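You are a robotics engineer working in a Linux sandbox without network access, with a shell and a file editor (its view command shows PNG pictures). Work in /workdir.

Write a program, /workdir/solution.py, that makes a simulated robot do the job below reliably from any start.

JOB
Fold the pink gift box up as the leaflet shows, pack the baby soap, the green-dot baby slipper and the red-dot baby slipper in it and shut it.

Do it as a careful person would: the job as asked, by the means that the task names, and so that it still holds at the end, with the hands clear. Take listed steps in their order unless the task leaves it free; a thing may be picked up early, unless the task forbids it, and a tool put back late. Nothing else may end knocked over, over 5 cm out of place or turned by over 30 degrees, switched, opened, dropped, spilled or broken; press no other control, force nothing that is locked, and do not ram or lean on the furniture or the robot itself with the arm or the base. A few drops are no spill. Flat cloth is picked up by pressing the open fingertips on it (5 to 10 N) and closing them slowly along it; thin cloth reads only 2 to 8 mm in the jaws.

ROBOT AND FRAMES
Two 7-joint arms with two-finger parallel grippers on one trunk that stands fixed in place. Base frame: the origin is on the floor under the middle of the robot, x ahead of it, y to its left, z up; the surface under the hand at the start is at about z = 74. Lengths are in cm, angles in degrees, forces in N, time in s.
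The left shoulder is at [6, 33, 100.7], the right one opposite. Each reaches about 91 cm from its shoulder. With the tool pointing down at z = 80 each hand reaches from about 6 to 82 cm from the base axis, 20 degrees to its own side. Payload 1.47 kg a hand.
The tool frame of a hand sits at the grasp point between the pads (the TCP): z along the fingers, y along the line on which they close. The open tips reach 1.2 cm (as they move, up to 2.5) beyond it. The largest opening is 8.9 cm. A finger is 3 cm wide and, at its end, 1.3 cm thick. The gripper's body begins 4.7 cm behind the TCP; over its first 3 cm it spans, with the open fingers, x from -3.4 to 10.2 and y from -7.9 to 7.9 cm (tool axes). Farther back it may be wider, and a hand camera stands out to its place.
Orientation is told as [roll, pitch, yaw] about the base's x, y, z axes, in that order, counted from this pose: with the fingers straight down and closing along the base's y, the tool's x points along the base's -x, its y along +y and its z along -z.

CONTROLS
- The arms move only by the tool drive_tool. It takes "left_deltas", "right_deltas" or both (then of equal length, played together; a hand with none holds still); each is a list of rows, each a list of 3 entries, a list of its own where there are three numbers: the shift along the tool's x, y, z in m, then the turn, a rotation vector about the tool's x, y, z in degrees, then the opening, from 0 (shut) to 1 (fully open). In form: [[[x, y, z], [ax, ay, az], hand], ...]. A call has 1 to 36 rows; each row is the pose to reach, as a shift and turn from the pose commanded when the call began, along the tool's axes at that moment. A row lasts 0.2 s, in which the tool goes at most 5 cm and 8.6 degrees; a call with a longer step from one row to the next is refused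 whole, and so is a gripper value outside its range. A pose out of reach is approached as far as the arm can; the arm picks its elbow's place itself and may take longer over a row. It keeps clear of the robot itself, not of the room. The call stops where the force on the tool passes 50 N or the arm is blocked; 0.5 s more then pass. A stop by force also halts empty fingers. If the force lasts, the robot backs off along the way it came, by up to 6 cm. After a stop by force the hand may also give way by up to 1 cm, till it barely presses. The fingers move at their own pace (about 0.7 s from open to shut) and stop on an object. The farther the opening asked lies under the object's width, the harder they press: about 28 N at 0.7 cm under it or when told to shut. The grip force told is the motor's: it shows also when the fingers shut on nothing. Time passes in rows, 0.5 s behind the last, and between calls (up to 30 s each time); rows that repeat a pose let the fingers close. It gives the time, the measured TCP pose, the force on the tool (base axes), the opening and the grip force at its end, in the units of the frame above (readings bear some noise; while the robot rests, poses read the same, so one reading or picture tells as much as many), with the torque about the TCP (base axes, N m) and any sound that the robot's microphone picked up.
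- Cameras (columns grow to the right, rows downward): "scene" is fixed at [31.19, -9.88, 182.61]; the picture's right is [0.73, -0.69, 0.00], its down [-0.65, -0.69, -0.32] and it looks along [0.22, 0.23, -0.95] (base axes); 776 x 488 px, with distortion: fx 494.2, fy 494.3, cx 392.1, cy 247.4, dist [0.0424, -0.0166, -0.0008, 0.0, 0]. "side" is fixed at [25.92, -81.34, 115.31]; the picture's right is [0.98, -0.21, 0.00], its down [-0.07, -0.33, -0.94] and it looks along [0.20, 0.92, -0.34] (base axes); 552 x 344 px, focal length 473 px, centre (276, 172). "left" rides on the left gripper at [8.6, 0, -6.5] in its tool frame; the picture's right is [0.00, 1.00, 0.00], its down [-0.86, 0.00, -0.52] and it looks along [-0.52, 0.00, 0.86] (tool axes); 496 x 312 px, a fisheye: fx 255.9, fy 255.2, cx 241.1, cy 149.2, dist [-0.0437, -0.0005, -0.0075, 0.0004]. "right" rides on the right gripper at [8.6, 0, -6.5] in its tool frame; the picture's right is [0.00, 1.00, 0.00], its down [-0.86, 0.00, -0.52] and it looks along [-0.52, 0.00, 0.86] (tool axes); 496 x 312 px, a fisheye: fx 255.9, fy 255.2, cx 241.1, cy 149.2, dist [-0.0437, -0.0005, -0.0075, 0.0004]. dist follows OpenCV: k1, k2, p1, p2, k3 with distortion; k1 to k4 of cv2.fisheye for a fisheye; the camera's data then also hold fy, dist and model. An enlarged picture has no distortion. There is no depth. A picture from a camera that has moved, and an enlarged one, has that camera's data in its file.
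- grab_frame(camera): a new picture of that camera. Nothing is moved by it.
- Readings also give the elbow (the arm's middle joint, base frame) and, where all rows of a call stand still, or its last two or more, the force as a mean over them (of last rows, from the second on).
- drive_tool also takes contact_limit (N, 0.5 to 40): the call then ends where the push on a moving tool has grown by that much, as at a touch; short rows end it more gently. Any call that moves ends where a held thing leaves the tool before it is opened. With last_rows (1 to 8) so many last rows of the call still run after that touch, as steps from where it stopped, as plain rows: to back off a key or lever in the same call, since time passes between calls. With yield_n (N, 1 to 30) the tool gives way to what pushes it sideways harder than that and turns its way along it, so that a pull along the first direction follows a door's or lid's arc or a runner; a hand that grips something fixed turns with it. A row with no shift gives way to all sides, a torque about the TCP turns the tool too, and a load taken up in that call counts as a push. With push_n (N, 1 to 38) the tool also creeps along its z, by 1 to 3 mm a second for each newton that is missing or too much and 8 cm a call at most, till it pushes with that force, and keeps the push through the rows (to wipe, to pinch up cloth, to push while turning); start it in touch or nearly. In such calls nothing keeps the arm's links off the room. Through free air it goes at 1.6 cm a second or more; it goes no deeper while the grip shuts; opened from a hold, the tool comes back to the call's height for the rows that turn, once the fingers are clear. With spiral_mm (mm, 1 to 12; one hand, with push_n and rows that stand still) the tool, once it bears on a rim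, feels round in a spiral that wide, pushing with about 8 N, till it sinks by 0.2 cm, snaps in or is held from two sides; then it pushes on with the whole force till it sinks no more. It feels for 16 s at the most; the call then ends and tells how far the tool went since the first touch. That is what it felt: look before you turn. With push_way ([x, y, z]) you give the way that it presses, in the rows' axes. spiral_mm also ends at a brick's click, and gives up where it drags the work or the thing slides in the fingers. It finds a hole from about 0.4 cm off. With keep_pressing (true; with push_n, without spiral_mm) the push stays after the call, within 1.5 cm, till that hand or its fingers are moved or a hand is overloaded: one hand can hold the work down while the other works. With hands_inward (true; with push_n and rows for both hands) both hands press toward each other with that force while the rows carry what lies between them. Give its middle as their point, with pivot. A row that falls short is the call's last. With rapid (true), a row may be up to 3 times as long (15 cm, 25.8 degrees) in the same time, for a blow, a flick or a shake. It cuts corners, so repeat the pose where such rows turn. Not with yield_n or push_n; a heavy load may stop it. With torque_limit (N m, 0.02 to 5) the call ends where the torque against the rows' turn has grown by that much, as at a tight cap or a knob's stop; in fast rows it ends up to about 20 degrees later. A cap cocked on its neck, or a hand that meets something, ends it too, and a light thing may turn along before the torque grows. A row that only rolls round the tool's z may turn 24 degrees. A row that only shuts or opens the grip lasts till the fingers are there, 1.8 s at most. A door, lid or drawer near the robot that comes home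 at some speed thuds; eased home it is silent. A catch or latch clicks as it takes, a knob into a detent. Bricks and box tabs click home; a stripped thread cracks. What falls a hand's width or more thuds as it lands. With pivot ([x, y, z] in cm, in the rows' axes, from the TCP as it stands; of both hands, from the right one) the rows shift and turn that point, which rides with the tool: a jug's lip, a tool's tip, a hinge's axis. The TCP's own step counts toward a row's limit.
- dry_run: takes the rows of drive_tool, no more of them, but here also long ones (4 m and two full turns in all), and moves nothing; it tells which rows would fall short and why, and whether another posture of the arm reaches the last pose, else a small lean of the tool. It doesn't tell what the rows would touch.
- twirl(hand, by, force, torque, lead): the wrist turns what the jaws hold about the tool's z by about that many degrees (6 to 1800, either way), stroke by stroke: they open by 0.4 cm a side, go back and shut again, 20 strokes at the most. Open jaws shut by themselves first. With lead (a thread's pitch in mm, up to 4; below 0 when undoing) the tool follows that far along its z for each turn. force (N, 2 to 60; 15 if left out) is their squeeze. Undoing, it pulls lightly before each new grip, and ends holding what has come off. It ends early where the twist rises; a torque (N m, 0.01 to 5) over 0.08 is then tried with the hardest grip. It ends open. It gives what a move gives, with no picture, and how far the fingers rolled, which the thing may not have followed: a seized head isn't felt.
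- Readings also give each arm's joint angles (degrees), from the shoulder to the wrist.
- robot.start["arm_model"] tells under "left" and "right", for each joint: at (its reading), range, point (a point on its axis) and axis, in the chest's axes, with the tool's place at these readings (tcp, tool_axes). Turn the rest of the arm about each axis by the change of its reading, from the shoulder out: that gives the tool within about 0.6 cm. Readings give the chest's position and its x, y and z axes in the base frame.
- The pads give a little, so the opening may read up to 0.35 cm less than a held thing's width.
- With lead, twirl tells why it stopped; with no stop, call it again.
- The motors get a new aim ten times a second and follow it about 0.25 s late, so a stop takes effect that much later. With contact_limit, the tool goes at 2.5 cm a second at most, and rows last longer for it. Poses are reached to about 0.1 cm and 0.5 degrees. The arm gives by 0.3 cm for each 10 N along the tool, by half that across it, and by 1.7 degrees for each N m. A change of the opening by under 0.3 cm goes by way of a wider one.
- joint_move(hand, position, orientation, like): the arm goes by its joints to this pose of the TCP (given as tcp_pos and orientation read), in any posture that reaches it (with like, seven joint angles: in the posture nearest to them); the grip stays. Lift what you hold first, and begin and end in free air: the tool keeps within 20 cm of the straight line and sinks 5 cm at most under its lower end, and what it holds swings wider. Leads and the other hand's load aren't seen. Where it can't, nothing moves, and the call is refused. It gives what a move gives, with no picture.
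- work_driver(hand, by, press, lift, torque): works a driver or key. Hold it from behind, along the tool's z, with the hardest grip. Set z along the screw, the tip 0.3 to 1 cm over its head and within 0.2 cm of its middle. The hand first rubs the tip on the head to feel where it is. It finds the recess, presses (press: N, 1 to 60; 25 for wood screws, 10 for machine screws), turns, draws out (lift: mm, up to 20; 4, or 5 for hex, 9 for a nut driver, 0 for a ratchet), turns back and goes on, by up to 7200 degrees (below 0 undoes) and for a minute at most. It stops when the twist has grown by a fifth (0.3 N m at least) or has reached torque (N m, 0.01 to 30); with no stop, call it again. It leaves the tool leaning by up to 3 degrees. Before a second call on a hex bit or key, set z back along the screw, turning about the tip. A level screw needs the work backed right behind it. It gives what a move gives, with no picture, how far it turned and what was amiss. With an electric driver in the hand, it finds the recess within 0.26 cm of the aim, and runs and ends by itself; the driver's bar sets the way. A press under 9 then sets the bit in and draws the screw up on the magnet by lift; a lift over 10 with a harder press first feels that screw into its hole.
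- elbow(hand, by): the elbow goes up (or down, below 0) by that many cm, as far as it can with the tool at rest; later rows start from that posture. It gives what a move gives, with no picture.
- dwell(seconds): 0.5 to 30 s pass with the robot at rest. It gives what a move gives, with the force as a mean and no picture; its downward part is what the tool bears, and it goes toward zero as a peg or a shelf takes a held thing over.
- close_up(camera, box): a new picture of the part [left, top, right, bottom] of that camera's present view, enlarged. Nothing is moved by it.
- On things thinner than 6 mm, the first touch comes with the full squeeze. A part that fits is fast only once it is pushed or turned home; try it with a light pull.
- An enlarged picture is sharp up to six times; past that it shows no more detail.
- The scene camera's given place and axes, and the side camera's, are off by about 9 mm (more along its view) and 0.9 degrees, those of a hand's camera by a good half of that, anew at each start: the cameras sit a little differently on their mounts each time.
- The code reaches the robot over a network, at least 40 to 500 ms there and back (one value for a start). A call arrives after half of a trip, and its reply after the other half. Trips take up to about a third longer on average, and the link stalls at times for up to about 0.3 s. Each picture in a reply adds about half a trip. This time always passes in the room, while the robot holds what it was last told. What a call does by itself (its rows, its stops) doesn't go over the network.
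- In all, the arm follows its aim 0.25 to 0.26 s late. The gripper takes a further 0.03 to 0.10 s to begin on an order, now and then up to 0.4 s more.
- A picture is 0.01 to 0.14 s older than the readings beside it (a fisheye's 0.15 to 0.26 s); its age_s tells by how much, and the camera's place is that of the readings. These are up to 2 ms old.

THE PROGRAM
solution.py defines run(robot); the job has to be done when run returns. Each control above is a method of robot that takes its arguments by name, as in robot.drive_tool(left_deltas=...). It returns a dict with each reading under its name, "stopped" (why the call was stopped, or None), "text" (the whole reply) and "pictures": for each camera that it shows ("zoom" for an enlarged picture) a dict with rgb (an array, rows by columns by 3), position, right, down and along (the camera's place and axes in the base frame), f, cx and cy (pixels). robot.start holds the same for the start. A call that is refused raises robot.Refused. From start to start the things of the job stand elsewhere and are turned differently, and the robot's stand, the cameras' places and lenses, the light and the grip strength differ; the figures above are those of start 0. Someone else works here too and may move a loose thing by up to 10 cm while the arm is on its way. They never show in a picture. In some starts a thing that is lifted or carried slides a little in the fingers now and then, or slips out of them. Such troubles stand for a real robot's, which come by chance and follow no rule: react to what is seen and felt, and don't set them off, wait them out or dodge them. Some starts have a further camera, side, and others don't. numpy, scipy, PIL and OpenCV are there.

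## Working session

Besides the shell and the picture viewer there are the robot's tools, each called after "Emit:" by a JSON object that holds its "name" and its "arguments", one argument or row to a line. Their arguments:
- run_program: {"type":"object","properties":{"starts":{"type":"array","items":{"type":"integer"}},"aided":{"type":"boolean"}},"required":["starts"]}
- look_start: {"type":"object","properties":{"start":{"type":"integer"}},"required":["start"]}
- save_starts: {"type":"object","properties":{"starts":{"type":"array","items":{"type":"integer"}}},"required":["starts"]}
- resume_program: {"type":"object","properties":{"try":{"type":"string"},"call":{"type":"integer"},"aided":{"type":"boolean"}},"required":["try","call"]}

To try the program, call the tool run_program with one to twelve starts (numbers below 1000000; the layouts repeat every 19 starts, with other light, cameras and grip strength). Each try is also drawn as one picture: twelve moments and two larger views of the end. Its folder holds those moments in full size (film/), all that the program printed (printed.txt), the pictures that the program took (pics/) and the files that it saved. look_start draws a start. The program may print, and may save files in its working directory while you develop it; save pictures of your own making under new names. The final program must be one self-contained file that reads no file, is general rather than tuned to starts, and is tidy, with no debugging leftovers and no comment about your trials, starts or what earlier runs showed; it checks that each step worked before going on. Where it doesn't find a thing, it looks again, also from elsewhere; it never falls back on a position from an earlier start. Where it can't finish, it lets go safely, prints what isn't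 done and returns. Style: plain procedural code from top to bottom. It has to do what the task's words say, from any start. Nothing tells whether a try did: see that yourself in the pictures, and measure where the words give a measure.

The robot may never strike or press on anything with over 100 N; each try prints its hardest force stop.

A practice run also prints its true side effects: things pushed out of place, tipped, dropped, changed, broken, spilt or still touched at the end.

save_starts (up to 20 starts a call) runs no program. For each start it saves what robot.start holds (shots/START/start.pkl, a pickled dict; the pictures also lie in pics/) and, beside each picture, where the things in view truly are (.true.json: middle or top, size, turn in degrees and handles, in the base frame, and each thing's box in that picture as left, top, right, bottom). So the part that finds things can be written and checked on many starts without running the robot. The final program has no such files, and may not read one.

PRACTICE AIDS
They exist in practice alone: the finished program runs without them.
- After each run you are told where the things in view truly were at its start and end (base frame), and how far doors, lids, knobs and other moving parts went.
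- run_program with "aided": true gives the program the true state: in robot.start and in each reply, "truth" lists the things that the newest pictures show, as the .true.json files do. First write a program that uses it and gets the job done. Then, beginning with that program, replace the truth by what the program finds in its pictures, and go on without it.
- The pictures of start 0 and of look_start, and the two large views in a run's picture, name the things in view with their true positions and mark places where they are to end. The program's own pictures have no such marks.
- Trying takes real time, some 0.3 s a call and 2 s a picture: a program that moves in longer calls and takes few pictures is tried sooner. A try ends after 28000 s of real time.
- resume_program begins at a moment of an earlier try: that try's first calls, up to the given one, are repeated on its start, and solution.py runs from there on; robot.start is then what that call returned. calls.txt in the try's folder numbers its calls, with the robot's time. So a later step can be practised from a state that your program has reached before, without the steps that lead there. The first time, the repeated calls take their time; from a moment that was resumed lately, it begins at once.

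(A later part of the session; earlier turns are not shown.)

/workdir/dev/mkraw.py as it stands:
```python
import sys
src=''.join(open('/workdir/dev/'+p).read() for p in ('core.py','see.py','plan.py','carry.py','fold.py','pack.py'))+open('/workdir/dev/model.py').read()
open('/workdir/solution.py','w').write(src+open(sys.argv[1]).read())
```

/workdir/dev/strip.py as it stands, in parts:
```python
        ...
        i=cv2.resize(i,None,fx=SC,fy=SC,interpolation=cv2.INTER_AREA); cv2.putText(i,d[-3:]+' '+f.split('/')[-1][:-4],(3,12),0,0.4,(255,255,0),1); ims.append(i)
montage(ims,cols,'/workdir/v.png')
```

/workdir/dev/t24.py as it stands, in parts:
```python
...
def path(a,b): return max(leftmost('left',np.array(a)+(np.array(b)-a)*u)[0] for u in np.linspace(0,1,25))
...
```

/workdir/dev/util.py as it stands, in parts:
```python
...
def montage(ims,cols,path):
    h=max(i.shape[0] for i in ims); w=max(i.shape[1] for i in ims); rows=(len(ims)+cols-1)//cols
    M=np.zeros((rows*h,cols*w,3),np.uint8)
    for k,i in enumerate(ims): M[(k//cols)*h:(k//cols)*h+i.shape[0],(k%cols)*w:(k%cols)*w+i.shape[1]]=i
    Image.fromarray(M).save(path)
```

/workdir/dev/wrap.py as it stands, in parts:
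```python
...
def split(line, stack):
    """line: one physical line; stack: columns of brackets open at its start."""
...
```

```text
truly, parts that move: pink gift box lid turns from 90 (shut) to 0 (open) degrees: -0 at the start, -0.3 to 91 on the way, 90.9 at the end; pink gift box right lid wing turns from 90 (shut) to 0 (open) degrees: 0 at the start, -0.3 to 141.4 on the way, 89 at the end; pink gift box back wall turns from 90 (shut) to 0 (open) degrees: -0 at the start, -0 to 147.4 on the way, 91.3 at the end; pink gift box right back ear turns from 90 (shut) to 0 (open) degrees: 0 at the start, -27.1 to 140.5 on the way, 89.5 at the end; pink gift box tuck flap turns from 90 (shut) to 0 (open) degrees: -0 at the start, -0 to 115.2 on the way, 88.6 at the end; pink gift box left lid wing turns from 90 (shut) to 0 (open) degrees: 0 at the start, -0.6 to 145.5 on the way, 89 at the end; pink gift box right outer wall turns from 90 (shut) to 0 (open) degrees: 0 at the start, 0 to 90.4 on the way, 89.5 at the end; pink gift box left back ear turns from 90 (shut) to 0 (open) degrees: 0 at the start, -27.1 to 142.6 on the way, 89.6 at the end
The box is folded, packed and shut.

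start 227: the program ran to its end; ended at 1017 s after 483 calls; force stops 0; side effects: none; picture: runs/095_start227/film.png
truly, at the start (base frame, cm): pink gift box middle [41.9, 11.7, 74.1], turned -77.0 degrees; baby soap middle [59.7, 35.9, 75.2], turned -25.0 degrees; pink gift box inside top [42.3, 11.8, 74.3], turned -77.0 degrees; green-dot baby slipper middle [47.3, 39.6, 75.6], turned -163.0 degrees; red-dot baby slipper middle [40.7, -23.5, 75.6], turned -109.0 degrees; pink gift box right outer wall middle [45.1, -1.8, 74.1], turned to 0.0 degrees (shut 90.0, open 0.0); pink gift box right wall top middle [45.8, -5.1, 74.1], turned to 0.0 degrees (shut 90.0, open 0.0); pink gift box right back ear middle [53.8, 0.9, 74.1], turned to 0.0 degrees (shut 90.0, open 0.0); pink gift box right inner wall middle [46.6, -8.3, 74.1], turned to 0.0 degrees (shut 90.0, open 0.0); pink gift box right front ear middle [36.1, -3.2, 74.1], turned to -0.0 degrees (shut 90.0, open 0.0); pink gift box back wall middle [50.9, 13.8, 74.1], turned to -0.0 degrees (shut 90.0, open 0.0); pink gift box front wall middle [33.0, 9.6, 74.1], turned to 0.0 degrees (shut 90.0, open 0.0); pink gift box right lid wing middle [62.5, 4.3, 74.1], turned to 0.0 degrees (shut 90.0, open 0.0); pink gift box lid middle [59.7, 15.9, 74.1], turned to -0.0 degrees (shut 90.0, open 0.0); pink gift box left inner wall middle [37.2, 31.8, 74.1], turned to 0.0 degrees (shut 90.0, open 0.0); pink gift box left wall top middle [37.9, 28.6, 74.1], turned to 0.0 degrees (shut 90.0, open 0.0)
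truly, at the end (base frame, cm): pink gift box middle [48.5, 11.1, 74.1], turned -89.0 degrees; baby soap middle [48.4, 11.2, 75.5], turned -179.0 degrees; pink gift box inside top [48.9, 11.1, 74.3], turned -89.0 degrees; green-dot baby slipper middle [48.7, 17.1, 75.9], turned 92.0 degrees; red-dot baby slipper middle [49.0, 5.4, 75.9], turned 90.0 degrees; pink gift box left wall top middle [48.2, 21.6, 80.3], turned to 87.8 degrees (shut 90.0, open 0.0); pink gift box right wall top middle [48.7, 0.6, 80.2], turned to 94.9 degrees (shut 90.0, open 0.0); pink gift box left outer wall middle [48.2, 22.0, 77.2], turned to 89.6 degrees (shut 90.0, open 0.0); pink gift box left front ear middle [44.7, 21.5, 77.1], turned to 89.5 degrees (shut 90.0, open 0.0); pink gift box left lid wing middle [48.2, 20.9, 77.8], turned to 89.0 degrees (shut 90.0, open 0.0); pink gift box left inner wall middle [48.2, 21.3, 77.3], turned to 91.5 degrees (shut 90.0, open 0.0); pink gift box right outer wall middle [48.8, 0.3, 77.2], turned to 89.6 degrees (shut 90.0, open 0.0); pink gift box right front ear middle [45.3, 0.5, 77.1], turned to 89.5 degrees (shut 90.0, open 0.0); pink gift box right lid wing middle [48.7, 1.3, 77.8], turned to 87.9 degrees (shut 90.0, open 0.0); pink gift box left back ear middle [51.5, 21.7, 77.0], turned to 89.6 degrees (shut 90.0, open 0.0); pink gift box right inner wall middle [48.7, 0.9, 77.2], turned to 85.5 degrees (shut 90.0, open 0.0)
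truly, parts that move: pink gift box right outer wall turns from 90 (shut) to 0 (open) degrees: 0 at the start, 0 to 90.4 on the way, 89.6 at the end; pink gift box right wall top turns from 90 (shut) to 0 (open) degrees: 0 at the start, -0.2 to 98.8 on the way, 94.9 at the end; pink gift box right back ear turns from 90 (shut) to 0 (open) degrees: 0 at the start, -23.8 to 137.5 on the way, 89.6 at the end; pink gift box right inner wall turns from 90 (shut) to 0 (open) degrees: 0 at the start, 0 to 109.3 on the way, 85.5 at the end; pink gift box right front ear turns from 90 (shut) to 0 (open) degrees: -0 at the start, -22.1 to 140.9 on the way, 89.5 at the end; pink gift box back wall turns from 90 (shut) to 0 (open) degrees: -0 at the start, -0 to 146.3 on the way, 91.3 at the end; pink gift box front wall turns from 90 (shut) to 0 (open) degrees: 0 at the start, -3.3 to 146 on the way, 89.1 at the end; pink gift box right lid wing turns from 90 (shut) to 0 (open) degrees: 0 at the start, 0 to 141 on the way, 87.9 at the end
Trying again, as the left hand was stopped: stopped in row 5 (left hand): the held thing left the tool; the commanded pose is now the measured one.
Trying again, as the green-dot baby slipper is not between the fingers.
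The box is folded, packed and shut.

start 228: the program ran to its end; ended at 1027 s after 421 calls; force stops 0; side effects: none; picture: runs/095_start228/film.png
truly, at the start (base frame, cm): pink gift box middle [57.2, 3.2, 74.1], turned -174.0 degrees; baby soap middle [55.0, 37.4, 75.2], turned 138.0 degrees; pink gift box inside top [57.2, 2.8, 74.3], turned -174.0 degrees; green-dot baby slipper middle [41.8, 34.3, 75.6], turned 129.0 degrees; red-dot baby slipper middle [39.9, -26.6, 75.6], turned -101.0 degrees; pink gift box right back ear middle [44.9, -7.2, 74.1], turned to 0.0 degrees (shut 90.0, open 0.0); pink gift box right outer wall middle [43.4, 1.8, 74.1], turned to 0.0 degrees (shut 90.0, open 0.0); pink gift box right wall top middle [40.0, 1.5, 74.1], turned to 0.0 degrees (shut 90.0, open 0.0); pink gift box right lid wing middle [47.1, -16.3, 74.1], turned to 0.0 degrees (shut 90.0, open 0.0); pink gift box right inner wall middle [36.7, 1.1, 74.1], turned to 0.0 degrees (shut 90.0, open 0.0); pink gift box back wall middle [58.1, -6.0, 74.1], turned to -0.0 degrees (shut 90.0, open 0.0); pink gift box lid middle [59.0, -15.0, 74.1], turned to -0.0 degrees (shut 90.0, open 0.0); pink gift box right front ear middle [43.1, 10.9, 74.1], turned to -0.0 degrees (shut 90.0, open 0.0); pink gift box front wall middle [56.3, 12.3, 74.1], turned to 0.0 degrees (shut 90.0, open 0.0); pink gift box tuck flap middle [59.8, -23.6, 74.1], turned to -0.0 degrees (shut 90.0, open 0.0); pink gift box left back ear middle [71.3, -4.6, 74.1], turned to 0.0 degrees (shut 90.0, open 0.0)
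truly, at the end (base frame, cm): pink gift box middle [48.6, 6.0, 74.1], turned -89.0 degrees; baby soap middle [48.8, 6.1, 75.5], turned 0.0 degrees; pink gift box inside top [49.0, 6.0, 74.3], turned -89.0 degrees; green-dot baby slipper middle [48.8, 11.6, 75.9], turned -89.0 degrees; red-dot baby slipper middle [49.1, 0.6, 75.9], turned 88.0 degrees; pink gift box left wall top middle [48.4, 16.5, 80.2], turned to 93.8 degrees (shut 90.0, open 0.0); pink gift box right wall top middle [48.9, -4.6, 80.2], turned to 93.6 degrees (shut 90.0, open 0.0); pink gift box left outer wall middle [48.4, 16.8, 77.2], turned to 89.6 degrees (shut 90.0, open 0.0); pink gift box left front ear middle [45.0, 16.4, 77.1], turned to 89.5 degrees (shut 90.0, open 0.0); pink gift box left lid wing middle [48.4, 15.7, 77.8], turned to 89.0 degrees (shut 90.0, open 0.0); pink gift box left inner wall middle [48.4, 16.1, 77.2], turned to 85.6 degrees (shut 90.0, open 0.0); pink gift box right outer wall middle [48.9, -4.9, 77.2], turned to 89.6 degrees (shut 90.0, open 0.0); pink gift box right front ear middle [45.4, -4.6, 77.1], turned to 89.5 degrees (shut 90.0, open 0.0); pink gift box left back ear middle [51.7, 16.5, 77.0], turned to 89.6 degrees (shut 90.0, open 0.0); pink gift box right lid wing middle [48.8, -3.8, 77.8], turned to 89.0 degrees (shut 90.0, open 0.0); pink gift box right inner wall middle [48.9, -4.2, 77.2], turned to 85.7 degrees (shut 90.0, open 0.0)
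truly, parts that move: pink gift box right back ear turns from 90 (shut) to 0 (open) degrees: 0 at the start, -27.4 to 140 on the way, 89.6 at the end; pink gift box right outer wall turns from 90 (shut) to 0 (open) degrees: 0 at the start, 0 to 90.4 on the way, 89.6 at the end; pink gift box right wall top turns from 90 (shut) to 0 (open) degrees: 0 at the start, 0 to 98.9 on the way, 93.6 at the end; pink gift box right lid wing turns from 90 (shut) to 0 (open) degrees: 0 at the start, -0.2 to 141 on the way, 89 at the end; pink gift box right inner wall turns from 90 (shut) to 0 (open) degrees: 0 at the start, 0 to 108.2 on the way, 85.7 at the end; pink gift box back wall turns from 90 (shut) to 0 (open) degrees: -0 at the start, -0.1 to 147.5 on the way, 91.3 at the end; pink gift box lid turns from 90 (shut) to 0 (open) degrees: -0 at the start, -2.4 to 91 on the way, 90.9 at the end; pink gift box right front ear turns from 90 (shut) to 0 (open) degrees: -0 at the start, -17.5 to 141.7 on the way, 89.5 at the end
Trying again, as the left hand was stopped: stopped in row 6 (left hand): the held thing left the tool; the commanded pose is now the measured one.
The box is folded, packed and shut.

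start 229: the program ran to its end; ended at 947 s after 407 calls; force stops 0; side effects: none; picture: runs/095_start229/film.png
truly, at the start (base frame, cm): pink gift box middle [45.7, -9.4, 74.1], turned 5.0 degrees; baby soap middle [52.4, 27.1, 75.2], turned 67.0 degrees; pink gift box inside top [45.7, -9.0, 74.3], turned 5.0 degrees; green-dot baby slipper middle [26.1, 21.5, 75.6], turned 121.0 degrees; red-dot baby slipper middle [37.4, -32.0, 75.6], turned 85.0 degrees; pink gift box front wall middle [46.5, -18.5, 74.1], turned to 0.0 degrees (shut 90.0, open 0.0); pink gift box left front ear middle [33.3, -19.5, 74.1], turned to -0.0 degrees (shut 90.0, open 0.0); pink gift box tuck flap middle [43.5, 17.5, 74.1], turned to -0.0 degrees (shut 90.0, open 0.0); pink gift box left outer wall middle [31.9, -10.5, 74.1], turned to 0.0 degrees (shut 90.0, open 0.0); pink gift box left wall top middle [28.5, -10.8, 74.1], turned to 0.0 degrees (shut 90.0, open 0.0); pink gift box lid middle [44.2, 8.8, 74.1], turned to -0.0 degrees (shut 90.0, open 0.0); pink gift box right front ear middle [59.6, -17.3, 74.1], turned to -0.0 degrees (shut 90.0, open 0.0); pink gift box left inner wall middle [25.2, -11.1, 74.1], turned to 0.0 degrees (shut 90.0, open 0.0); pink gift box back wall middle [44.9, -0.2, 74.1], turned to -0.0 degrees (shut 90.0, open 0.0); pink gift box left lid wing middle [32.3, 7.9, 74.1], turned to 0.0 degrees (shut 90.0, open 0.0); pink gift box left back ear middle [31.8, -1.4, 74.1], turned to 0.0 degrees (shut 90.0, open 0.0)
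truly, at the end (base frame, cm): pink gift box middle [48.1, 2.1, 74.1], turned -87.0 degrees; baby soap middle [48.1, 2.1, 75.5], turned 3.0 degrees; pink gift box inside top [48.5, 2.1, 74.3], turned -87.0 degrees; green-dot baby slipper middle [48.1, 7.9, 75.9], turned -88.0 degrees; red-dot baby slipper middle [48.8, -3.2, 75.9], turned -87.0 degrees; pink gift box left wall top middle [47.5, 12.6, 80.2], turned to 91.6 degrees (shut 90.0, open 0.0); pink gift box right wall top middle [48.8, -8.4, 80.3], turned to 87.2 degrees (shut 90.0, open 0.0); pink gift box left outer wall middle [47.5, 12.9, 77.2], turned to 89.6 degrees (shut 90.0, open 0.0); pink gift box left front ear middle [44.1, 12.4, 77.1], turned to 89.5 degrees (shut 90.0, open 0.0); pink gift box left lid wing middle [47.5, 11.8, 77.8], turned to 89.0 degrees (shut 90.0, open 0.0); pink gift box left inner wall middle [47.5, 12.2, 77.2], turned to 87.7 degrees (shut 90.0, open 0.0); pink gift box left back ear middle [50.8, 12.8, 77.0], turned to 89.6 degrees (shut 90.0, open 0.0); pink gift box right outer wall middle [48.8, -8.8, 77.2], turned to 89.6 degrees (shut 90.0, open 0.0); pink gift box right front ear middle [45.3, -8.6, 77.1], turned to 89.5 degrees (shut 90.0, open 0.0); pink gift box right lid wing middle [48.7, -7.6, 77.8], turned to 89.0 degrees (shut 90.0, open 0.0); pink gift box right inner wall middle [48.7, -8.0, 77.3], turned to 92.1 degrees (shut 90.0, open 0.0)
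truly, parts that move: pink gift box front wall turns from 90 (shut) to 0 (open) degrees: 0 at the start, -3.4 to 142.1 on the way, 89.1 at the end; pink gift box left front ear turns from 90 (shut) to 0 (open) degrees: -0 at the start, -12.3 to 141.7 on the way, 89.5 at the end; pink gift box tuck flap turns from 90 (shut) to 0 (open) degrees: -0 at the start, -0.1 to 117 on the way, 88.7 at the end; pink gift box left outer wall turns from 90 (shut) to 0 (open) degrees: 0 at the start, -1.2 to 90.4 on the way, 89.6 at the end; pink gift box left wall top turns from 90 (shut) to 0 (open) degrees: 0 at the start, -0.2 to 95.2 on the way, 91.6 at the end; pink gift box lid turns from 90 (shut) to 0 (open) degrees: -0 at the start, -0 to 91 on the way, 90.9 at the end; pink gift box right front ear turns from 90 (shut) to 0 (open) degrees: -0 at the start, -12.3 to 141.8 on the way, 89.5 at the end; pink gift box left inner wall turns from 90 (shut) to 0 (open) degrees: 0 at the start, 0 to 109.5 on the way, 87.7 at the end
The box is folded, packed and shut.

start 230: the program ran to its end; ended at 768 s after 355 calls; force stops 0; side effects: none; picture: runs/095_start230/film.png
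truly, at the start (base frame, cm): pink gift box middle [53.6, 5.8, 74.1], turned -99.0 degrees; baby soap middle [64.1, 40.0, 75.2], turned -30.0 degrees; pink gift box inside top [54.0, 5.7, 74.3], turned -99.0 degrees; green-dot baby slipper middle [51.2, 41.8, 75.6], turned -12.0 degrees; red-dot baby slipper middle [59.0, -25.1, 75.6], turned -81.0 degrees; pink gift box right front ear middle [42.5, -5.8, 74.1], turned to -0.0 degrees (shut 90.0, open 0.0); pink gift box right wall top middle [50.8, -11.3, 74.1], turned to 0.0 degrees (shut 90.0, open 0.0); pink gift box right outer wall middle [51.3, -7.9, 74.1], turned to 0.0 degrees (shut 90.0, open 0.0); pink gift box right inner wall middle [50.3, -14.6, 74.1], turned to 0.0 degrees (shut 90.0, open 0.0); pink gift box right back ear middle [60.4, -8.7, 74.1], turned to 0.0 degrees (shut 90.0, open 0.0); pink gift box front wall middle [44.5, 7.3, 74.1], turned to 0.0 degrees (shut 90.0, open 0.0); pink gift box back wall middle [62.7, 4.3, 74.1], turned to -0.0 degrees (shut 90.0, open 0.0); pink gift box left inner wall middle [56.9, 26.1, 74.1], turned to 0.0 degrees (shut 90.0, open 0.0); pink gift box right lid wing middle [69.8, -9.0, 74.1], turned to 0.0 degrees (shut 90.0, open 0.0); pink gift box left wall top middle [56.3, 22.8, 74.1], turned to 0.0 degrees (shut 90.0, open 0.0); pink gift box left front ear middle [46.7, 20.3, 74.1], turned to -0.0 degrees (shut 90.0, open 0.0)
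truly, at the end (base frame, cm): pink gift box middle [48.8, 6.6, 74.1], turned -88.0 degrees; baby soap middle [48.8, 6.8, 75.5], turned -179.0 degrees; pink gift box inside top [49.2, 6.7, 74.3], turned -88.0 degrees; green-dot baby slipper middle [49.0, 12.1, 75.9], turned -90.0 degrees; red-dot baby slipper middle [49.3, 1.1, 75.9], turned 91.0 degrees; pink gift box left wall top middle [48.5, 17.2, 80.3], turned to 87.9 degrees (shut 90.0, open 0.0); pink gift box right wall top middle [49.1, -3.9, 80.2], turned to 94.9 degrees (shut 90.0, open 0.0); pink gift box left outer wall middle [48.5, 17.5, 77.2], turned to 89.6 degrees (shut 90.0, open 0.0); pink gift box left front ear middle [45.0, 17.1, 77.1], turned to 89.5 degrees (shut 90.0, open 0.0); pink gift box left lid wing middle [48.5, 16.4, 77.8], turned to 89.0 degrees (shut 90.0, open 0.0); pink gift box left inner wall middle [48.5, 16.8, 77.3], turned to 91.4 degrees (shut 90.0, open 0.0); pink gift box right outer wall middle [49.1, -4.2, 77.2], turned to 89.6 degrees (shut 90.0, open 0.0); pink gift box right front ear middle [45.6, -4.0, 77.1], turned to 89.5 degrees (shut 90.0, open 0.0); pink gift box right lid wing middle [49.1, -3.1, 77.8], turned to 87.9 degrees (shut 90.0, open 0.0); pink gift box left back ear middle [51.8, 17.3, 77.0], turned to 89.6 degrees (shut 90.0, open 0.0); pink gift box right inner wall middle [49.1, -3.5, 77.2], turned to 85.4 degrees (shut 90.0, open 0.0)
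truly, parts that move: pink gift box right front ear turns from 90 (shut) to 0 (open) degrees: -0 at the start, -21.4 to 141.6 on the way, 89.5 at the end; pink gift box right wall top turns from 90 (shut) to 0 (open) degrees: 0 at the start, -0.2 to 99.1 on the way, 94.9 at the end; pink gift box right outer wall turns from 90 (shut) to 0 (open) degrees: 0 at the start, 0 to 90.4 on the way, 89.6 at the end; pink gift box right inner wall turns from 90 (shut) to 0 (open) degrees: 0 at the start, 0 to 109.9 on the way, 85.4 at the end; pink gift box right back ear turns from 90 (shut) to 0 (open) degrees: 0 at the start, -24.9 to 139.8 on the way, 89.6 at the end; pink gift box front wall turns from 90 (shut) to 0 (open) degrees: 0 at the start, -3.6 to 145.7 on the way, 89.1 at the end; pink gift box back wall turns from 90 (shut) to 0 (open) degrees: -0 at the start, -0 to 146.7 on the way, 91.3 at the end; pink gift box left inner wall turns from 90 (shut) to 0 (open) degrees: 0 at the start, 0 to 108.6 on the way, 91.4 at the end
The box is folded, packed and shut.

start 231: the program ran to its end; ended at 1155 s after 431 calls; force stops 0; side effects: none; picture: runs/095_start231/film.png
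truly, at the start (base frame, cm): pink gift box middle [51.9, -2.0, 74.1], turned 124.0 degrees; baby soap middle [72.6, 30.2, 75.2], turned 13.0 degrees; pink gift box inside top [51.6, -2.2, 74.3], turned 124.0 degrees; green-dot baby slipper middle [55.2, 37.7, 75.6], turned 163.0 degrees; red-dot baby slipper middle [52.5, -24.6, 75.6], turned 83.0 degrees; pink gift box right inner wall middle [40.3, 15.0, 74.1], turned to 0.0 degrees (shut 90.0, open 0.0); pink gift box right wall top middle [42.1, 12.3, 74.1], turned to 0.0 degrees (shut 90.0, open 0.0); pink gift box right outer wall middle [44.0, 9.5, 74.1], turned to 0.0 degrees (shut 90.0, open 0.0); pink gift box right front ear middle [51.9, 14.1, 74.1], turned to -0.0 degrees (shut 90.0, open 0.0); pink gift box left lid wing middle [43.5, -22.2, 74.1], turned to 0.0 degrees (shut 90.0, open 0.0); pink gift box lid middle [36.8, -12.3, 74.1], turned to -0.0 degrees (shut 90.0, open 0.0); pink gift box left back ear middle [51.9, -18.0, 74.1], turned to 0.0 degrees (shut 90.0, open 0.0); pink gift box back wall middle [44.3, -7.2, 74.1], turned to -0.0 degrees (shut 90.0, open 0.0); pink gift box right back ear middle [36.9, 3.8, 74.1], turned to 0.0 degrees (shut 90.0, open 0.0); pink gift box tuck flap middle [29.7, -17.2, 74.1], turned to -0.0 degrees (shut 90.0, open 0.0); pink gift box left outer wall middle [59.7, -13.5, 74.1], turned to 0.0 degrees (shut 90.0, open 0.0)
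truly, at the end (base frame, cm): pink gift box middle [48.5, 10.6, 74.1], turned -90.0 degrees; baby soap middle [49.1, 10.5, 75.5], turned -179.0 degrees; pink gift box inside top [48.9, 10.6, 74.3], turned -90.0 degrees; green-dot baby slipper middle [48.8, 16.1, 75.9], turned 90.0 degrees; red-dot baby slipper middle [48.5, 5.4, 75.9], turned -86.0 degrees; pink gift box left wall top middle [48.4, 21.1, 80.2], turned to 90.5 degrees (shut 90.0, open 0.0); pink gift box right wall top middle [48.6, 0.1, 80.2], turned to 94.9 degrees (shut 90.0, open 0.0); pink gift box left lid wing middle [48.3, 20.3, 78.2], turned to 88.9 degrees (shut 90.0, open 0.0); pink gift box left outer wall middle [48.4, 21.4, 77.2], turned to 89.6 degrees (shut 90.0, open 0.0); pink gift box left front ear middle [45.0, 21.1, 77.1], turned to 89.5 degrees (shut 90.0, open 0.0); pink gift box left inner wall middle [48.4, 20.7, 77.2], turned to 88.8 degrees (shut 90.0, open 0.0); pink gift box right lid wing middle [48.4, 0.8, 78.2], turned to 87.9 degrees (shut 90.0, open 0.0); pink gift box right outer wall middle [48.6, -0.3, 77.2], turned to 89.6 degrees (shut 90.0, open 0.0); pink gift box right front ear middle [45.1, 0.0, 77.1], turned to 89.5 degrees (shut 90.0, open 0.0); pink gift box right inner wall middle [48.6, 0.4, 77.2], turned to 85.4 degrees (shut 90.0, open 0.0); pink gift box left back ear middle [51.8, 21.1, 77.0], turned to 89.6 degrees (shut 90.0, open 0.0)
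truly, parts that move: pink gift box right inner wall turns from 90 (shut) to 0 (open) degrees: 0 at the start, 0 to 109.4 on the way, 85.4 at the end; pink gift box right wall top turns from 90 (shut) to 0 (open) degrees: 0 at the start, 0 to 97.5 on the way, 94.9 at the end; pink gift box right outer wall turns from 90 (shut) to 0 (open) degrees: 0 at the start, 0 to 90.4 on the way, 89.6 at the end; pink gift box right front ear turns from 90 (shut) to 0 (open) degrees: -0 at the start, -16.1 to 139.6 on the way, 89.5 at the end; pink gift box left lid wing turns from 90 (shut) to 0 (open) degrees: 0 at the start, -0.4 to 149.8 on the way, 88.9 at the end; pink gift box lid turns from 90 (shut) to 0 (open) degrees: -0 at the start, -2.5 to 87.2 on the way, 87 at the end; pink gift box left back ear turns from 90 (shut) to 0 (open) degrees: 0 at the start, -27.8 to 142.9 on the way, 89.6 at the end; pink gift box back wall turns from 90 (shut) to 0 (open) degrees: -0 at the start, -0.1 to 147.9 on the way, 91.3 at the end
The box is folded, packed and shut.

start 232: the program ran to its end; ended at 818 s after 386 calls; force stops 0; side effects: none; picture: runs/095_start232/film.png
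truly, at the start (base frame, cm): pink gift box middle [54.5, -11.0, 74.1], turned -59.0 degrees; baby soap middle [50.9, 18.3, 75.2], turned 37.0 degrees; pink gift box inside top [54.9, -10.8, 74.3], turned -59.0 degrees; green-dot baby slipper middle [61.6, 36.7, 75.6], turned -42.0 degrees; red-dot baby slipper middle [39.6, -32.1, 75.6], turned -1.0 degrees; pink gift box front wall middle [46.7, -15.7, 74.1], turned to 0.0 degrees (shut 90.0, open 0.0); pink gift box left inner wall middle [44.0, 6.7, 74.1], turned to 0.0 degrees (shut 90.0, open 0.0); pink gift box left back ear middle [55.5, 5.0, 74.1], turned to 0.0 degrees (shut 90.0, open 0.0); pink gift box left lid wing middle [64.2, 8.7, 74.1], turned to 0.0 degrees (shut 90.0, open 0.0); pink gift box right front ear middle [53.5, -27.0, 74.1], turned to -0.0 degrees (shut 90.0, open 0.0); pink gift box left wall top middle [45.7, 3.8, 74.1], turned to 0.0 degrees (shut 90.0, open 0.0); pink gift box left front ear middle [40.0, -4.3, 74.1], turned to -0.0 degrees (shut 90.0, open 0.0); pink gift box left outer wall middle [47.4, 0.9, 74.1], turned to 0.0 degrees (shut 90.0, open 0.0); pink gift box right outer wall middle [61.7, -22.9, 74.1], turned to 0.0 degrees (shut 90.0, open 0.0); pink gift box right wall top middle [63.4, -25.9, 74.1], turned to 0.0 degrees (shut 90.0, open 0.0); pink gift box back wall middle [62.5, -6.3, 74.1], turned to -0.0 degrees (shut 90.0, open 0.0)
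truly, at the end (base frame, cm): pink gift box middle [48.3, 0.8, 74.1], turned -86.0 degrees; baby soap middle [48.3, 1.2, 75.5], turned 5.0 degrees; pink gift box inside top [48.7, 0.9, 74.3], turned -86.0 degrees; green-dot baby slipper middle [48.2, 6.5, 75.9], turned -88.0 degrees; red-dot baby slipper middle [49.1, -5.1, 75.9], turned 94.0 degrees; pink gift box left wall top middle [47.5, 11.3, 80.3], turned to 89.1 degrees (shut 90.0, open 0.0); pink gift box right wall top middle [49.1, -9.6, 80.3], turned to 88.4 degrees (shut 90.0, open 0.0); pink gift box left outer wall middle [47.4, 11.7, 77.2], turned to 89.5 degrees (shut 90.0, open 0.0); pink gift box left front ear middle [44.0, 11.1, 77.1], turned to 89.5 degrees (shut 90.0, open 0.0); pink gift box left lid wing middle [47.5, 10.6, 77.8], turned to 89.0 degrees (shut 90.0, open 0.0); pink gift box left inner wall middle [47.5, 11.0, 77.3], turned to 90.2 degrees (shut 90.0, open 0.0); pink gift box left back ear middle [50.8, 11.6, 77.0], turned to 89.6 degrees (shut 90.0, open 0.0); pink gift box right front ear middle [45.6, -9.9, 77.1], turned to 89.5 degrees (shut 90.0, open 0.0); pink gift box right outer wall middle [49.1, -10.0, 77.2], turned to 89.5 degrees (shut 90.0, open 0.0); pink gift box right lid wing middle [49.0, -8.9, 77.8], turned to 89.0 degrees (shut 90.0, open 0.0); pink gift box right inner wall middle [49.1, -9.3, 77.3], turned to 90.9 degrees (shut 90.0, open 0.0)
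truly, parts that move: pink gift box front wall turns from 90 (shut) to 0 (open) degrees: 0 at the start, -2.8 to 142.9 on the way, 89.1 at the end; pink gift box left inner wall turns from 90 (shut) to 0 (open) degrees: 0 at the start, 0 to 109.8 on the way, 90.2 at the end; pink gift box left back ear turns from 90 (shut) to 0 (open) degrees: 0 at the start, -25.7 to 138.9 on the way, 89.6 at the end; pink gift box left lid wing turns from 90 (shut) to 0 (open) degrees: 0 at the start, -1 to 148.5 on the way, 89 at the end; pink gift box right front ear turns from 90 (shut) to 0 (open) degrees: -0 at the start, -14.1 to 145.1 on the way, 89.5 at the end; pink gift box left wall top turns from 90 (shut) to 0 (open) degrees: 0 at the start, -0.2 to 96.8 on the way, 89.1 at the end; pink gift box left front ear turns from 90 (shut) to 0 (open) degrees: -0 at the start, -14.1 to 143.2 on the way, 89.5 at the end; pink gift box left outer wall turns from 90 (shut) to 0 (open) degrees: 0 at the start, -0.9 to 90.4 on the way, 89.5 at the end
The box is folded, packed and shut.

start 233: the program ran to its end; ended at 842 s after 408 calls; force stops 0; side effects: none; picture: runs/095_start233/film.png
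truly, at the start (base frame, cm): pink gift box middle [49.3, 4.4, 74.1], turned -98.0 degrees; baby soap middle [59.6, 35.3, 75.2], turned -116.0 degrees; pink gift box inside top [49.7, 4.4, 74.3], turned -98.0 degrees; green-dot baby slipper middle [40.1, 33.1, 75.6], turned -158.0 degrees; red-dot baby slipper middle [38.0, -26.4, 75.6], turned 93.0 degrees; pink gift box right wall top middle [46.8, -12.7, 74.1], turned to 0.0 degrees (shut 90.0, open 0.0); pink gift box right outer wall middle [47.3, -9.3, 74.1], turned to 0.0 degrees (shut 90.0, open 0.0); pink gift box right inner wall middle [46.4, -16.0, 74.1], turned to 0.0 degrees (shut 90.0, open 0.0); pink gift box right front ear middle [38.5, -7.4, 74.1], turned to -0.0 degrees (shut 90.0, open 0.0); pink gift box right back ear middle [56.4, -10.0, 74.1], turned to 0.0 degrees (shut 90.0, open 0.0); pink gift box front wall middle [40.3, 5.8, 74.1], turned to 0.0 degrees (shut 90.0, open 0.0); pink gift box back wall middle [58.5, 3.1, 74.1], turned to -0.0 degrees (shut 90.0, open 0.0); pink gift box right lid wing middle [65.8, -10.1, 74.1], turned to 0.0 degrees (shut 90.0, open 0.0); pink gift box lid middle [67.4, 1.8, 74.1], turned to -0.0 degrees (shut 90.0, open 0.0); small left-foot black cat slipper middle [43.8, -41.1, 77.0], turned 94.0 degrees; pink gift box left inner wall middle [52.3, 24.8, 74.1], turned to 0.0 degrees (shut 90.0, open 0.0)
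truly, at the end (base frame, cm): pink gift box middle [46.8, 5.2, 74.1], turned -87.0 degrees; baby soap middle [46.8, 5.0, 75.5], turned -178.0 degrees; pink gift box inside top [47.2, 5.2, 74.3], turned -87.0 degrees; green-dot baby slipper middle [46.9, 10.8, 75.9], turned -89.0 degrees; red-dot baby slipper middle [47.4, -0.7, 75.9], turned -86.0 degrees; pink gift box left wall top middle [46.4, 15.7, 80.3], turned to 90.3 degrees (shut 90.0, open 0.0); pink gift box right wall top middle [47.3, -5.3, 80.2], turned to 94.9 degrees (shut 90.0, open 0.0); pink gift box left outer wall middle [46.3, 16.1, 77.2], turned to 89.5 degrees (shut 90.0, open 0.0); pink gift box left lid wing middle [46.4, 14.9, 77.8], turned to 89.0 degrees (shut 90.0, open 0.0); pink gift box left front ear middle [42.9, 15.6, 77.1], turned to 89.5 degrees (shut 90.0, open 0.0); pink gift box left inner wall middle [46.4, 15.3, 77.2], turned to 89.0 degrees (shut 90.0, open 0.0); pink gift box left back ear middle [49.7, 15.9, 77.0], turned to 89.6 degrees (shut 90.0, open 0.0); pink gift box right outer wall middle [47.3, -5.6, 77.2], turned to 89.6 degrees (shut 90.0, open 0.0); pink gift box right front ear middle [43.9, -5.4, 77.1], turned to 89.5 degrees (shut 90.0, open 0.0); pink gift box right lid wing middle [47.3, -4.6, 77.8], turned to 87.9 degrees (shut 90.0, open 0.0); pink gift box right inner wall middle [47.3, -5.0, 77.2], turned to 85.4 degrees (shut 90.0, open 0.0)
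truly, parts that move: pink gift box right wall top turns from 90 (shut) to 0 (open) degrees: 0 at the start, -0.2 to 94.9 on the way, 94.9 at the end; pink gift box right outer wall turns from 90 (shut) to 0 (open) degrees: 0 at the start, 0 to 90.4 on the way, 89.6 at the end; pink gift box right inner wall turns from 90 (shut) to 0 (open) degrees: 0 at the start, 0 to 110 on the way, 85.4 at the end; pink gift box right front ear turns from 90 (shut) to 0 (open) degrees: -0 at the start, -14.1 to 143.4 on the way, 89.5 at the end; pink gift box right back ear turns from 90 (shut) to 0 (open) degrees: 0 at the start, -25.2 to 139.9 on the way, 89.5 at the end; pink gift box front wall turns from 90 (shut) to 0 (open) degrees: 0 at the start, -3.1 to 142.9 on the way, 89.1 at the end; pink gift box back wall turns from 90 (shut) to 0 (open) degrees: -0 at the start, -0 to 146.8 on the way, 91.3 at the end; pink gift box right lid wing turns from 90 (shut) to 0 (open) degrees: 0 at the start, -0.6 to 140.2 on the way, 87.9 at the end
The box is folded, packed and shut.

start 234: the program ran to its end; ended at 865 s after 404 calls; force stops 0; side effects: none; picture: runs/095_start234/film.png
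truly, at the start (base frame, cm): pink gift box middle [51.0, 5.0, 74.1], turned -124.0 degrees; baby soap middle [59.6, 33.8, 75.2], turned 117.0 degrees; pink gift box inside top [51.3, 4.8, 74.3], turned -124.0 degrees; green-dot baby slipper middle [39.3, 40.3, 75.6], turned 168.0 degrees; red-dot baby slipper middle [46.7, -21.4, 75.6], turned -81.0 degrees; pink gift box left front ear middle [50.8, 21.1, 74.1], turned to -0.0 degrees (shut 90.0, open 0.0); pink gift box right wall top middle [41.3, -9.3, 74.1], turned to 0.0 degrees (shut 90.0, open 0.0); pink gift box right outer wall middle [43.2, -6.5, 74.1], turned to 0.0 degrees (shut 90.0, open 0.0); pink gift box right inner wall middle [39.5, -12.1, 74.1], turned to 0.0 degrees (shut 90.0, open 0.0); pink gift box right front ear middle [36.1, -0.9, 74.1], turned to -0.0 degrees (shut 90.0, open 0.0); pink gift box front wall middle [43.3, 10.1, 74.1], turned to 0.0 degrees (shut 90.0, open 0.0); pink gift box right back ear middle [51.1, -11.0, 74.1], turned to 0.0 degrees (shut 90.0, open 0.0); pink gift box left outer wall middle [58.7, 16.6, 74.1], turned to 0.0 degrees (shut 90.0, open 0.0); pink gift box left wall top middle [60.6, 19.4, 74.1], turned to 0.0 degrees (shut 90.0, open 0.0); pink gift box left inner wall middle [62.4, 22.2, 74.1], turned to 0.0 degrees (shut 90.0, open 0.0); pink gift box back wall middle [58.6, -0.1, 74.1], turned to -0.0 degrees (shut 90.0, open 0.0)
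truly, at the end (base frame, cm): pink gift box middle [48.2, 10.5, 74.1], turned -88.0 degrees; baby soap middle [48.2, 10.6, 75.5], turned -178.0 degrees; pink gift box inside top [48.6, 10.5, 74.3], turned -88.0 degrees; green-dot baby slipper middle [48.3, 16.0, 75.9], turned 92.0 degrees; red-dot baby slipper middle [48.8, 5.0, 75.9], turned 92.0 degrees; pink gift box left wall top middle [47.8, 21.0, 80.2], turned to 91.6 degrees (shut 90.0, open 0.0); pink gift box right wall top middle [48.6, 0.0, 80.2], turned to 94.9 degrees (shut 90.0, open 0.0); pink gift box left outer wall middle [47.7, 21.3, 77.2], turned to 89.6 degrees (shut 90.0, open 0.0); pink gift box left front ear middle [44.3, 20.8, 77.1], turned to 89.5 degrees (shut 90.0, open 0.0); pink gift box left lid wing middle [47.8, 20.2, 77.8], turned to 89.0 degrees (shut 90.0, open 0.0); pink gift box left inner wall middle [47.8, 20.6, 77.2], turned to 87.7 degrees (shut 90.0, open 0.0); pink gift box right outer wall middle [48.6, -0.4, 77.2], turned to 89.6 degrees (shut 90.0, open 0.0); pink gift box right front ear middle [45.2, -0.2, 77.1], turned to 89.5 degrees (shut 90.0, open 0.0); pink gift box left back ear middle [51.1, 21.1, 77.0], turned to 89.6 degrees (shut 90.0, open 0.0); pink gift box right lid wing middle [48.6, 0.7, 77.8], turned to 87.9 degrees (shut 90.0, open 0.0); pink gift box right inner wall middle [48.6, 0.3, 77.2], turned to 85.4 degrees (shut 90.0, open 0.0)
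truly, parts that move: pink gift box left front ear turns from 90 (shut) to 0 (open) degrees: -0 at the start, -18.4 to 141.9 on the way, 89.5 at the end; pink gift box right wall top turns from 90 (shut) to 0 (open) degrees: 0 at the start, 0 to 98 on the way, 94.9 at the end; pink gift box right outer wall turns from 90 (shut) to 0 (open) degrees: 0 at the start, 0 to 90.4 on the way, 89.6 at the end; pink gift box right inner wall turns from 90 (shut) to 0 (open) degrees: 0 at the start, 0 to 109.6 on the way, 85.4 at the end; pink gift box right front ear turns from 90 (shut) to 0 (open) degrees: -0 at the start, -18.4 to 142.9 on the way, 89.5 at the end; pink gift box front wall turns from 90 (shut) to 0 (open) degrees: 0 at the start, -2.8 to 144.5 on the way, 89.1 at the end; pink gift box right back ear turns from 90 (shut) to 0 (open) degrees: 0 at the start, -24.9 to 138.7 on the way, 89.6 at the end; pink gift box left outer wall turns from 90 (shut) to 0 (open) degrees: 0 at the start, 0 to 90.4 on the way, 89.6 at the end
The box is folded, packed and shut.

start 235: the program ran to its end; ended at 798 s after 385 calls; force stops 0; side effects: none; picture: runs/095_start235/film.png
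truly, at the start (base frame, cm): pink gift box middle [40.3, -2.9, 74.1], turned -80.0 degrees; baby soap middle [54.3, 24.0, 75.2], turned -176.0 degrees; pink gift box inside top [40.7, -2.9, 74.3], turned -80.0 degrees; green-dot baby slipper middle [43.7, 37.6, 75.6], turned 172.0 degrees; red-dot baby slipper middle [26.2, -25.0, 75.6], turned 19.0 degrees; pink gift box right outer wall middle [42.7, -16.6, 74.1], turned to 0.0 degrees (shut 90.0, open 0.0); pink gift box right back ear middle [51.5, -14.4, 74.1], turned to 0.0 degrees (shut 90.0, open 0.0); pink gift box right wall top middle [43.3, -20.0, 74.1], turned to 0.0 degrees (shut 90.0, open 0.0); pink gift box right inner wall middle [43.9, -23.2, 74.1], turned to 0.0 degrees (shut 90.0, open 0.0); pink gift box back wall middle [49.4, -1.3, 74.1], turned to -0.0 degrees (shut 90.0, open 0.0); pink gift box right front ear middle [33.7, -17.6, 74.1], turned to -0.0 degrees (shut 90.0, open 0.0); pink gift box front wall middle [31.2, -4.5, 74.1], turned to 0.0 degrees (shut 90.0, open 0.0); pink gift box right lid wing middle [60.4, -11.5, 74.1], turned to 0.0 degrees (shut 90.0, open 0.0); pink gift box lid middle [58.2, 0.3, 74.1], turned to -0.0 degrees (shut 90.0, open 0.0); pink gift box left outer wall middle [37.8, 10.7, 74.1], turned to 0.0 degrees (shut 90.0, open 0.0); pink gift box left back ear middle [46.9, 11.7, 74.1], turned to 0.0 degrees (shut 90.0, open 0.0)
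truly, at the end (base frame, cm): pink gift box middle [48.8, 6.0, 74.1], turned -87.0 degrees; baby soap middle [48.7, 6.4, 75.5], turned 2.0 degrees; pink gift box inside top [49.2, 6.0, 74.3], turned -87.0 degrees; green-dot baby slipper middle [48.8, 11.7, 75.9], turned 92.0 degrees; red-dot baby slipper middle [49.4, 0.1, 75.9], turned 91.0 degrees; pink gift box left wall top middle [48.3, 16.5, 80.3], turned to 90.0 degrees (shut 90.0, open 0.0); pink gift box right wall top middle [49.2, -4.6, 80.2], turned to 94.9 degrees (shut 90.0, open 0.0); pink gift box left outer wall middle [48.3, 16.8, 77.2], turned to 89.5 degrees (shut 90.0, open 0.0); pink gift box left front ear middle [44.8, 16.3, 77.1], turned to 89.5 degrees (shut 90.0, open 0.0); pink gift box left lid wing middle [48.3, 15.7, 77.8], turned to 89.0 degrees (shut 90.0, open 0.0); pink gift box left inner wall middle [48.3, 16.1, 77.2], turned to 89.4 degrees (shut 90.0, open 0.0); pink gift box left back ear middle [51.6, 16.6, 77.0], turned to 89.6 degrees (shut 90.0, open 0.0); pink gift box right front ear middle [45.8, -4.7, 77.1], turned to 89.5 degrees (shut 90.0, open 0.0); pink gift box right outer wall middle [49.2, -4.9, 77.2], turned to 89.6 degrees (shut 90.0, open 0.0); pink gift box right lid wing middle [49.2, -3.8, 77.8], turned to 87.9 degrees (shut 90.0, open 0.0); pink gift box right inner wall middle [49.2, -4.2, 77.2], turned to 85.4 degrees (shut 90.0, open 0.0)
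truly, parts that move: pink gift box right outer wall turns from 90 (shut) to 0 (open) degrees: 0 at the start, 0 to 90.4 on the way, 89.6 at the end; pink gift box right back ear turns from 90 (shut) to 0 (open) degrees: 0 at the start, -26.5 to 139.2 on the way, 89.5 at the end; pink gift box right wall top turns from 90 (shut) to 0 (open) degrees: 0 at the start, -0.1 to 94.9 on the way, 94.9 at the end; pink gift box right inner wall turns from 90 (shut) to 0 (open) degrees: 0 at the start, 0 to 108.8 on the way, 85.4 at the end; pink gift box back wall turns from 90 (shut) to 0 (open) degrees: -0 at the start, -0 to 147.2 on the way, 91.3 at the end; pink gift box right front ear turns from 90 (shut) to 0 (open) degrees: -0 at the start, -16.7 to 141.9 on the way, 89.5 at the end; pink gift box front wall turns from 90 (shut) to 0 (open) degrees: 0 at the start, -2.9 to 143.8 on the way, 89.1 at the end; pink gift box right lid wing turns from 90 (shut) to 0 (open) degrees: 0 at the start, -0.1 to 139.3 on the way, 87.9 at the end
The box is folded, packed and shut.
```

```bash
cd /workdir; cp solution.py solution_tested_095.py; python3 - <<'EOF'
import glob, numpy as np, cv2, sys
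sys.path.insert(0,'/workdir/dev')
from util import *
ims=[]
for s in ('095_start231','092_start212'):
    fs=sorted(glob.glob(f'/workdir/runs/{s}/pics/*.png'))
    for f,box in ((fs[-1],(90,90,270,255)),(fs[-2],(110,50,410,255))):
        i=np.array(Image.open(f).convert('RGB')).astype(float); i=(255*(i/max(np.percentile(i,99),1)).clip(0,1)**0.75).astype(np.uint8)
        i=cv2.resize(i[box[1]:box[3],box[0]:box[2]],(520,400),interpolation=cv2.INTER_CUBIC); cv2.putText(i,s[-3:]+' '+f.split('/')[-1],(3,14),0,0.5,(255,255,0),1); ims.append(i)
montage(ims,2,'/workdir/v.png')
EOF
tail -24 runs/095_start231/calls.txt | awk '{printf "%s:%s%s ", $1,$2,substr($4,1,2)}'; echo; tail -24 runs/092_start212/calls.txt | awk '{printf "%s:%s%s ", $1,$2,substr($4,1,2)}'
```

```text
408:1092.3jo 409:1093.5dr 410:1096.2dr 411:1098.3dr 412:1100.3jo 413:1102.1dr 414:1110.3dr 415:1111.8dw 416:1112.3gr 417:1115.4dr 418:1116.8dr 419:1121.4jo 420:1123.2dr 421:1127.2dr 422:1130.9dr 423:1137.5dr 424:1141.8dr 425:1143.7dr 426:1146.3dr 427:1148.7dr 428:1151.0jo 429:1152.8dr 430:1154.3dw 431:1154.8gr 
391:949.9dr 392:951.7jo 393:953.1dr 394:961.1dr 395:962.4dw 396:962.6gr 397:965.4dr 398:966.5dr 399:971.0jo 400:972.5dr 401:976.5dr 402:979.9dr 403:986.2dr 404:990.2dr 405:991.8dr 406:993.3dr 407:994.6dr 408:996.5dr 409:998.8dr 410:1001.0dr 411:1003.0jo 412:1004.5dr 413:1005.8dw 414:1006.0gr 
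```

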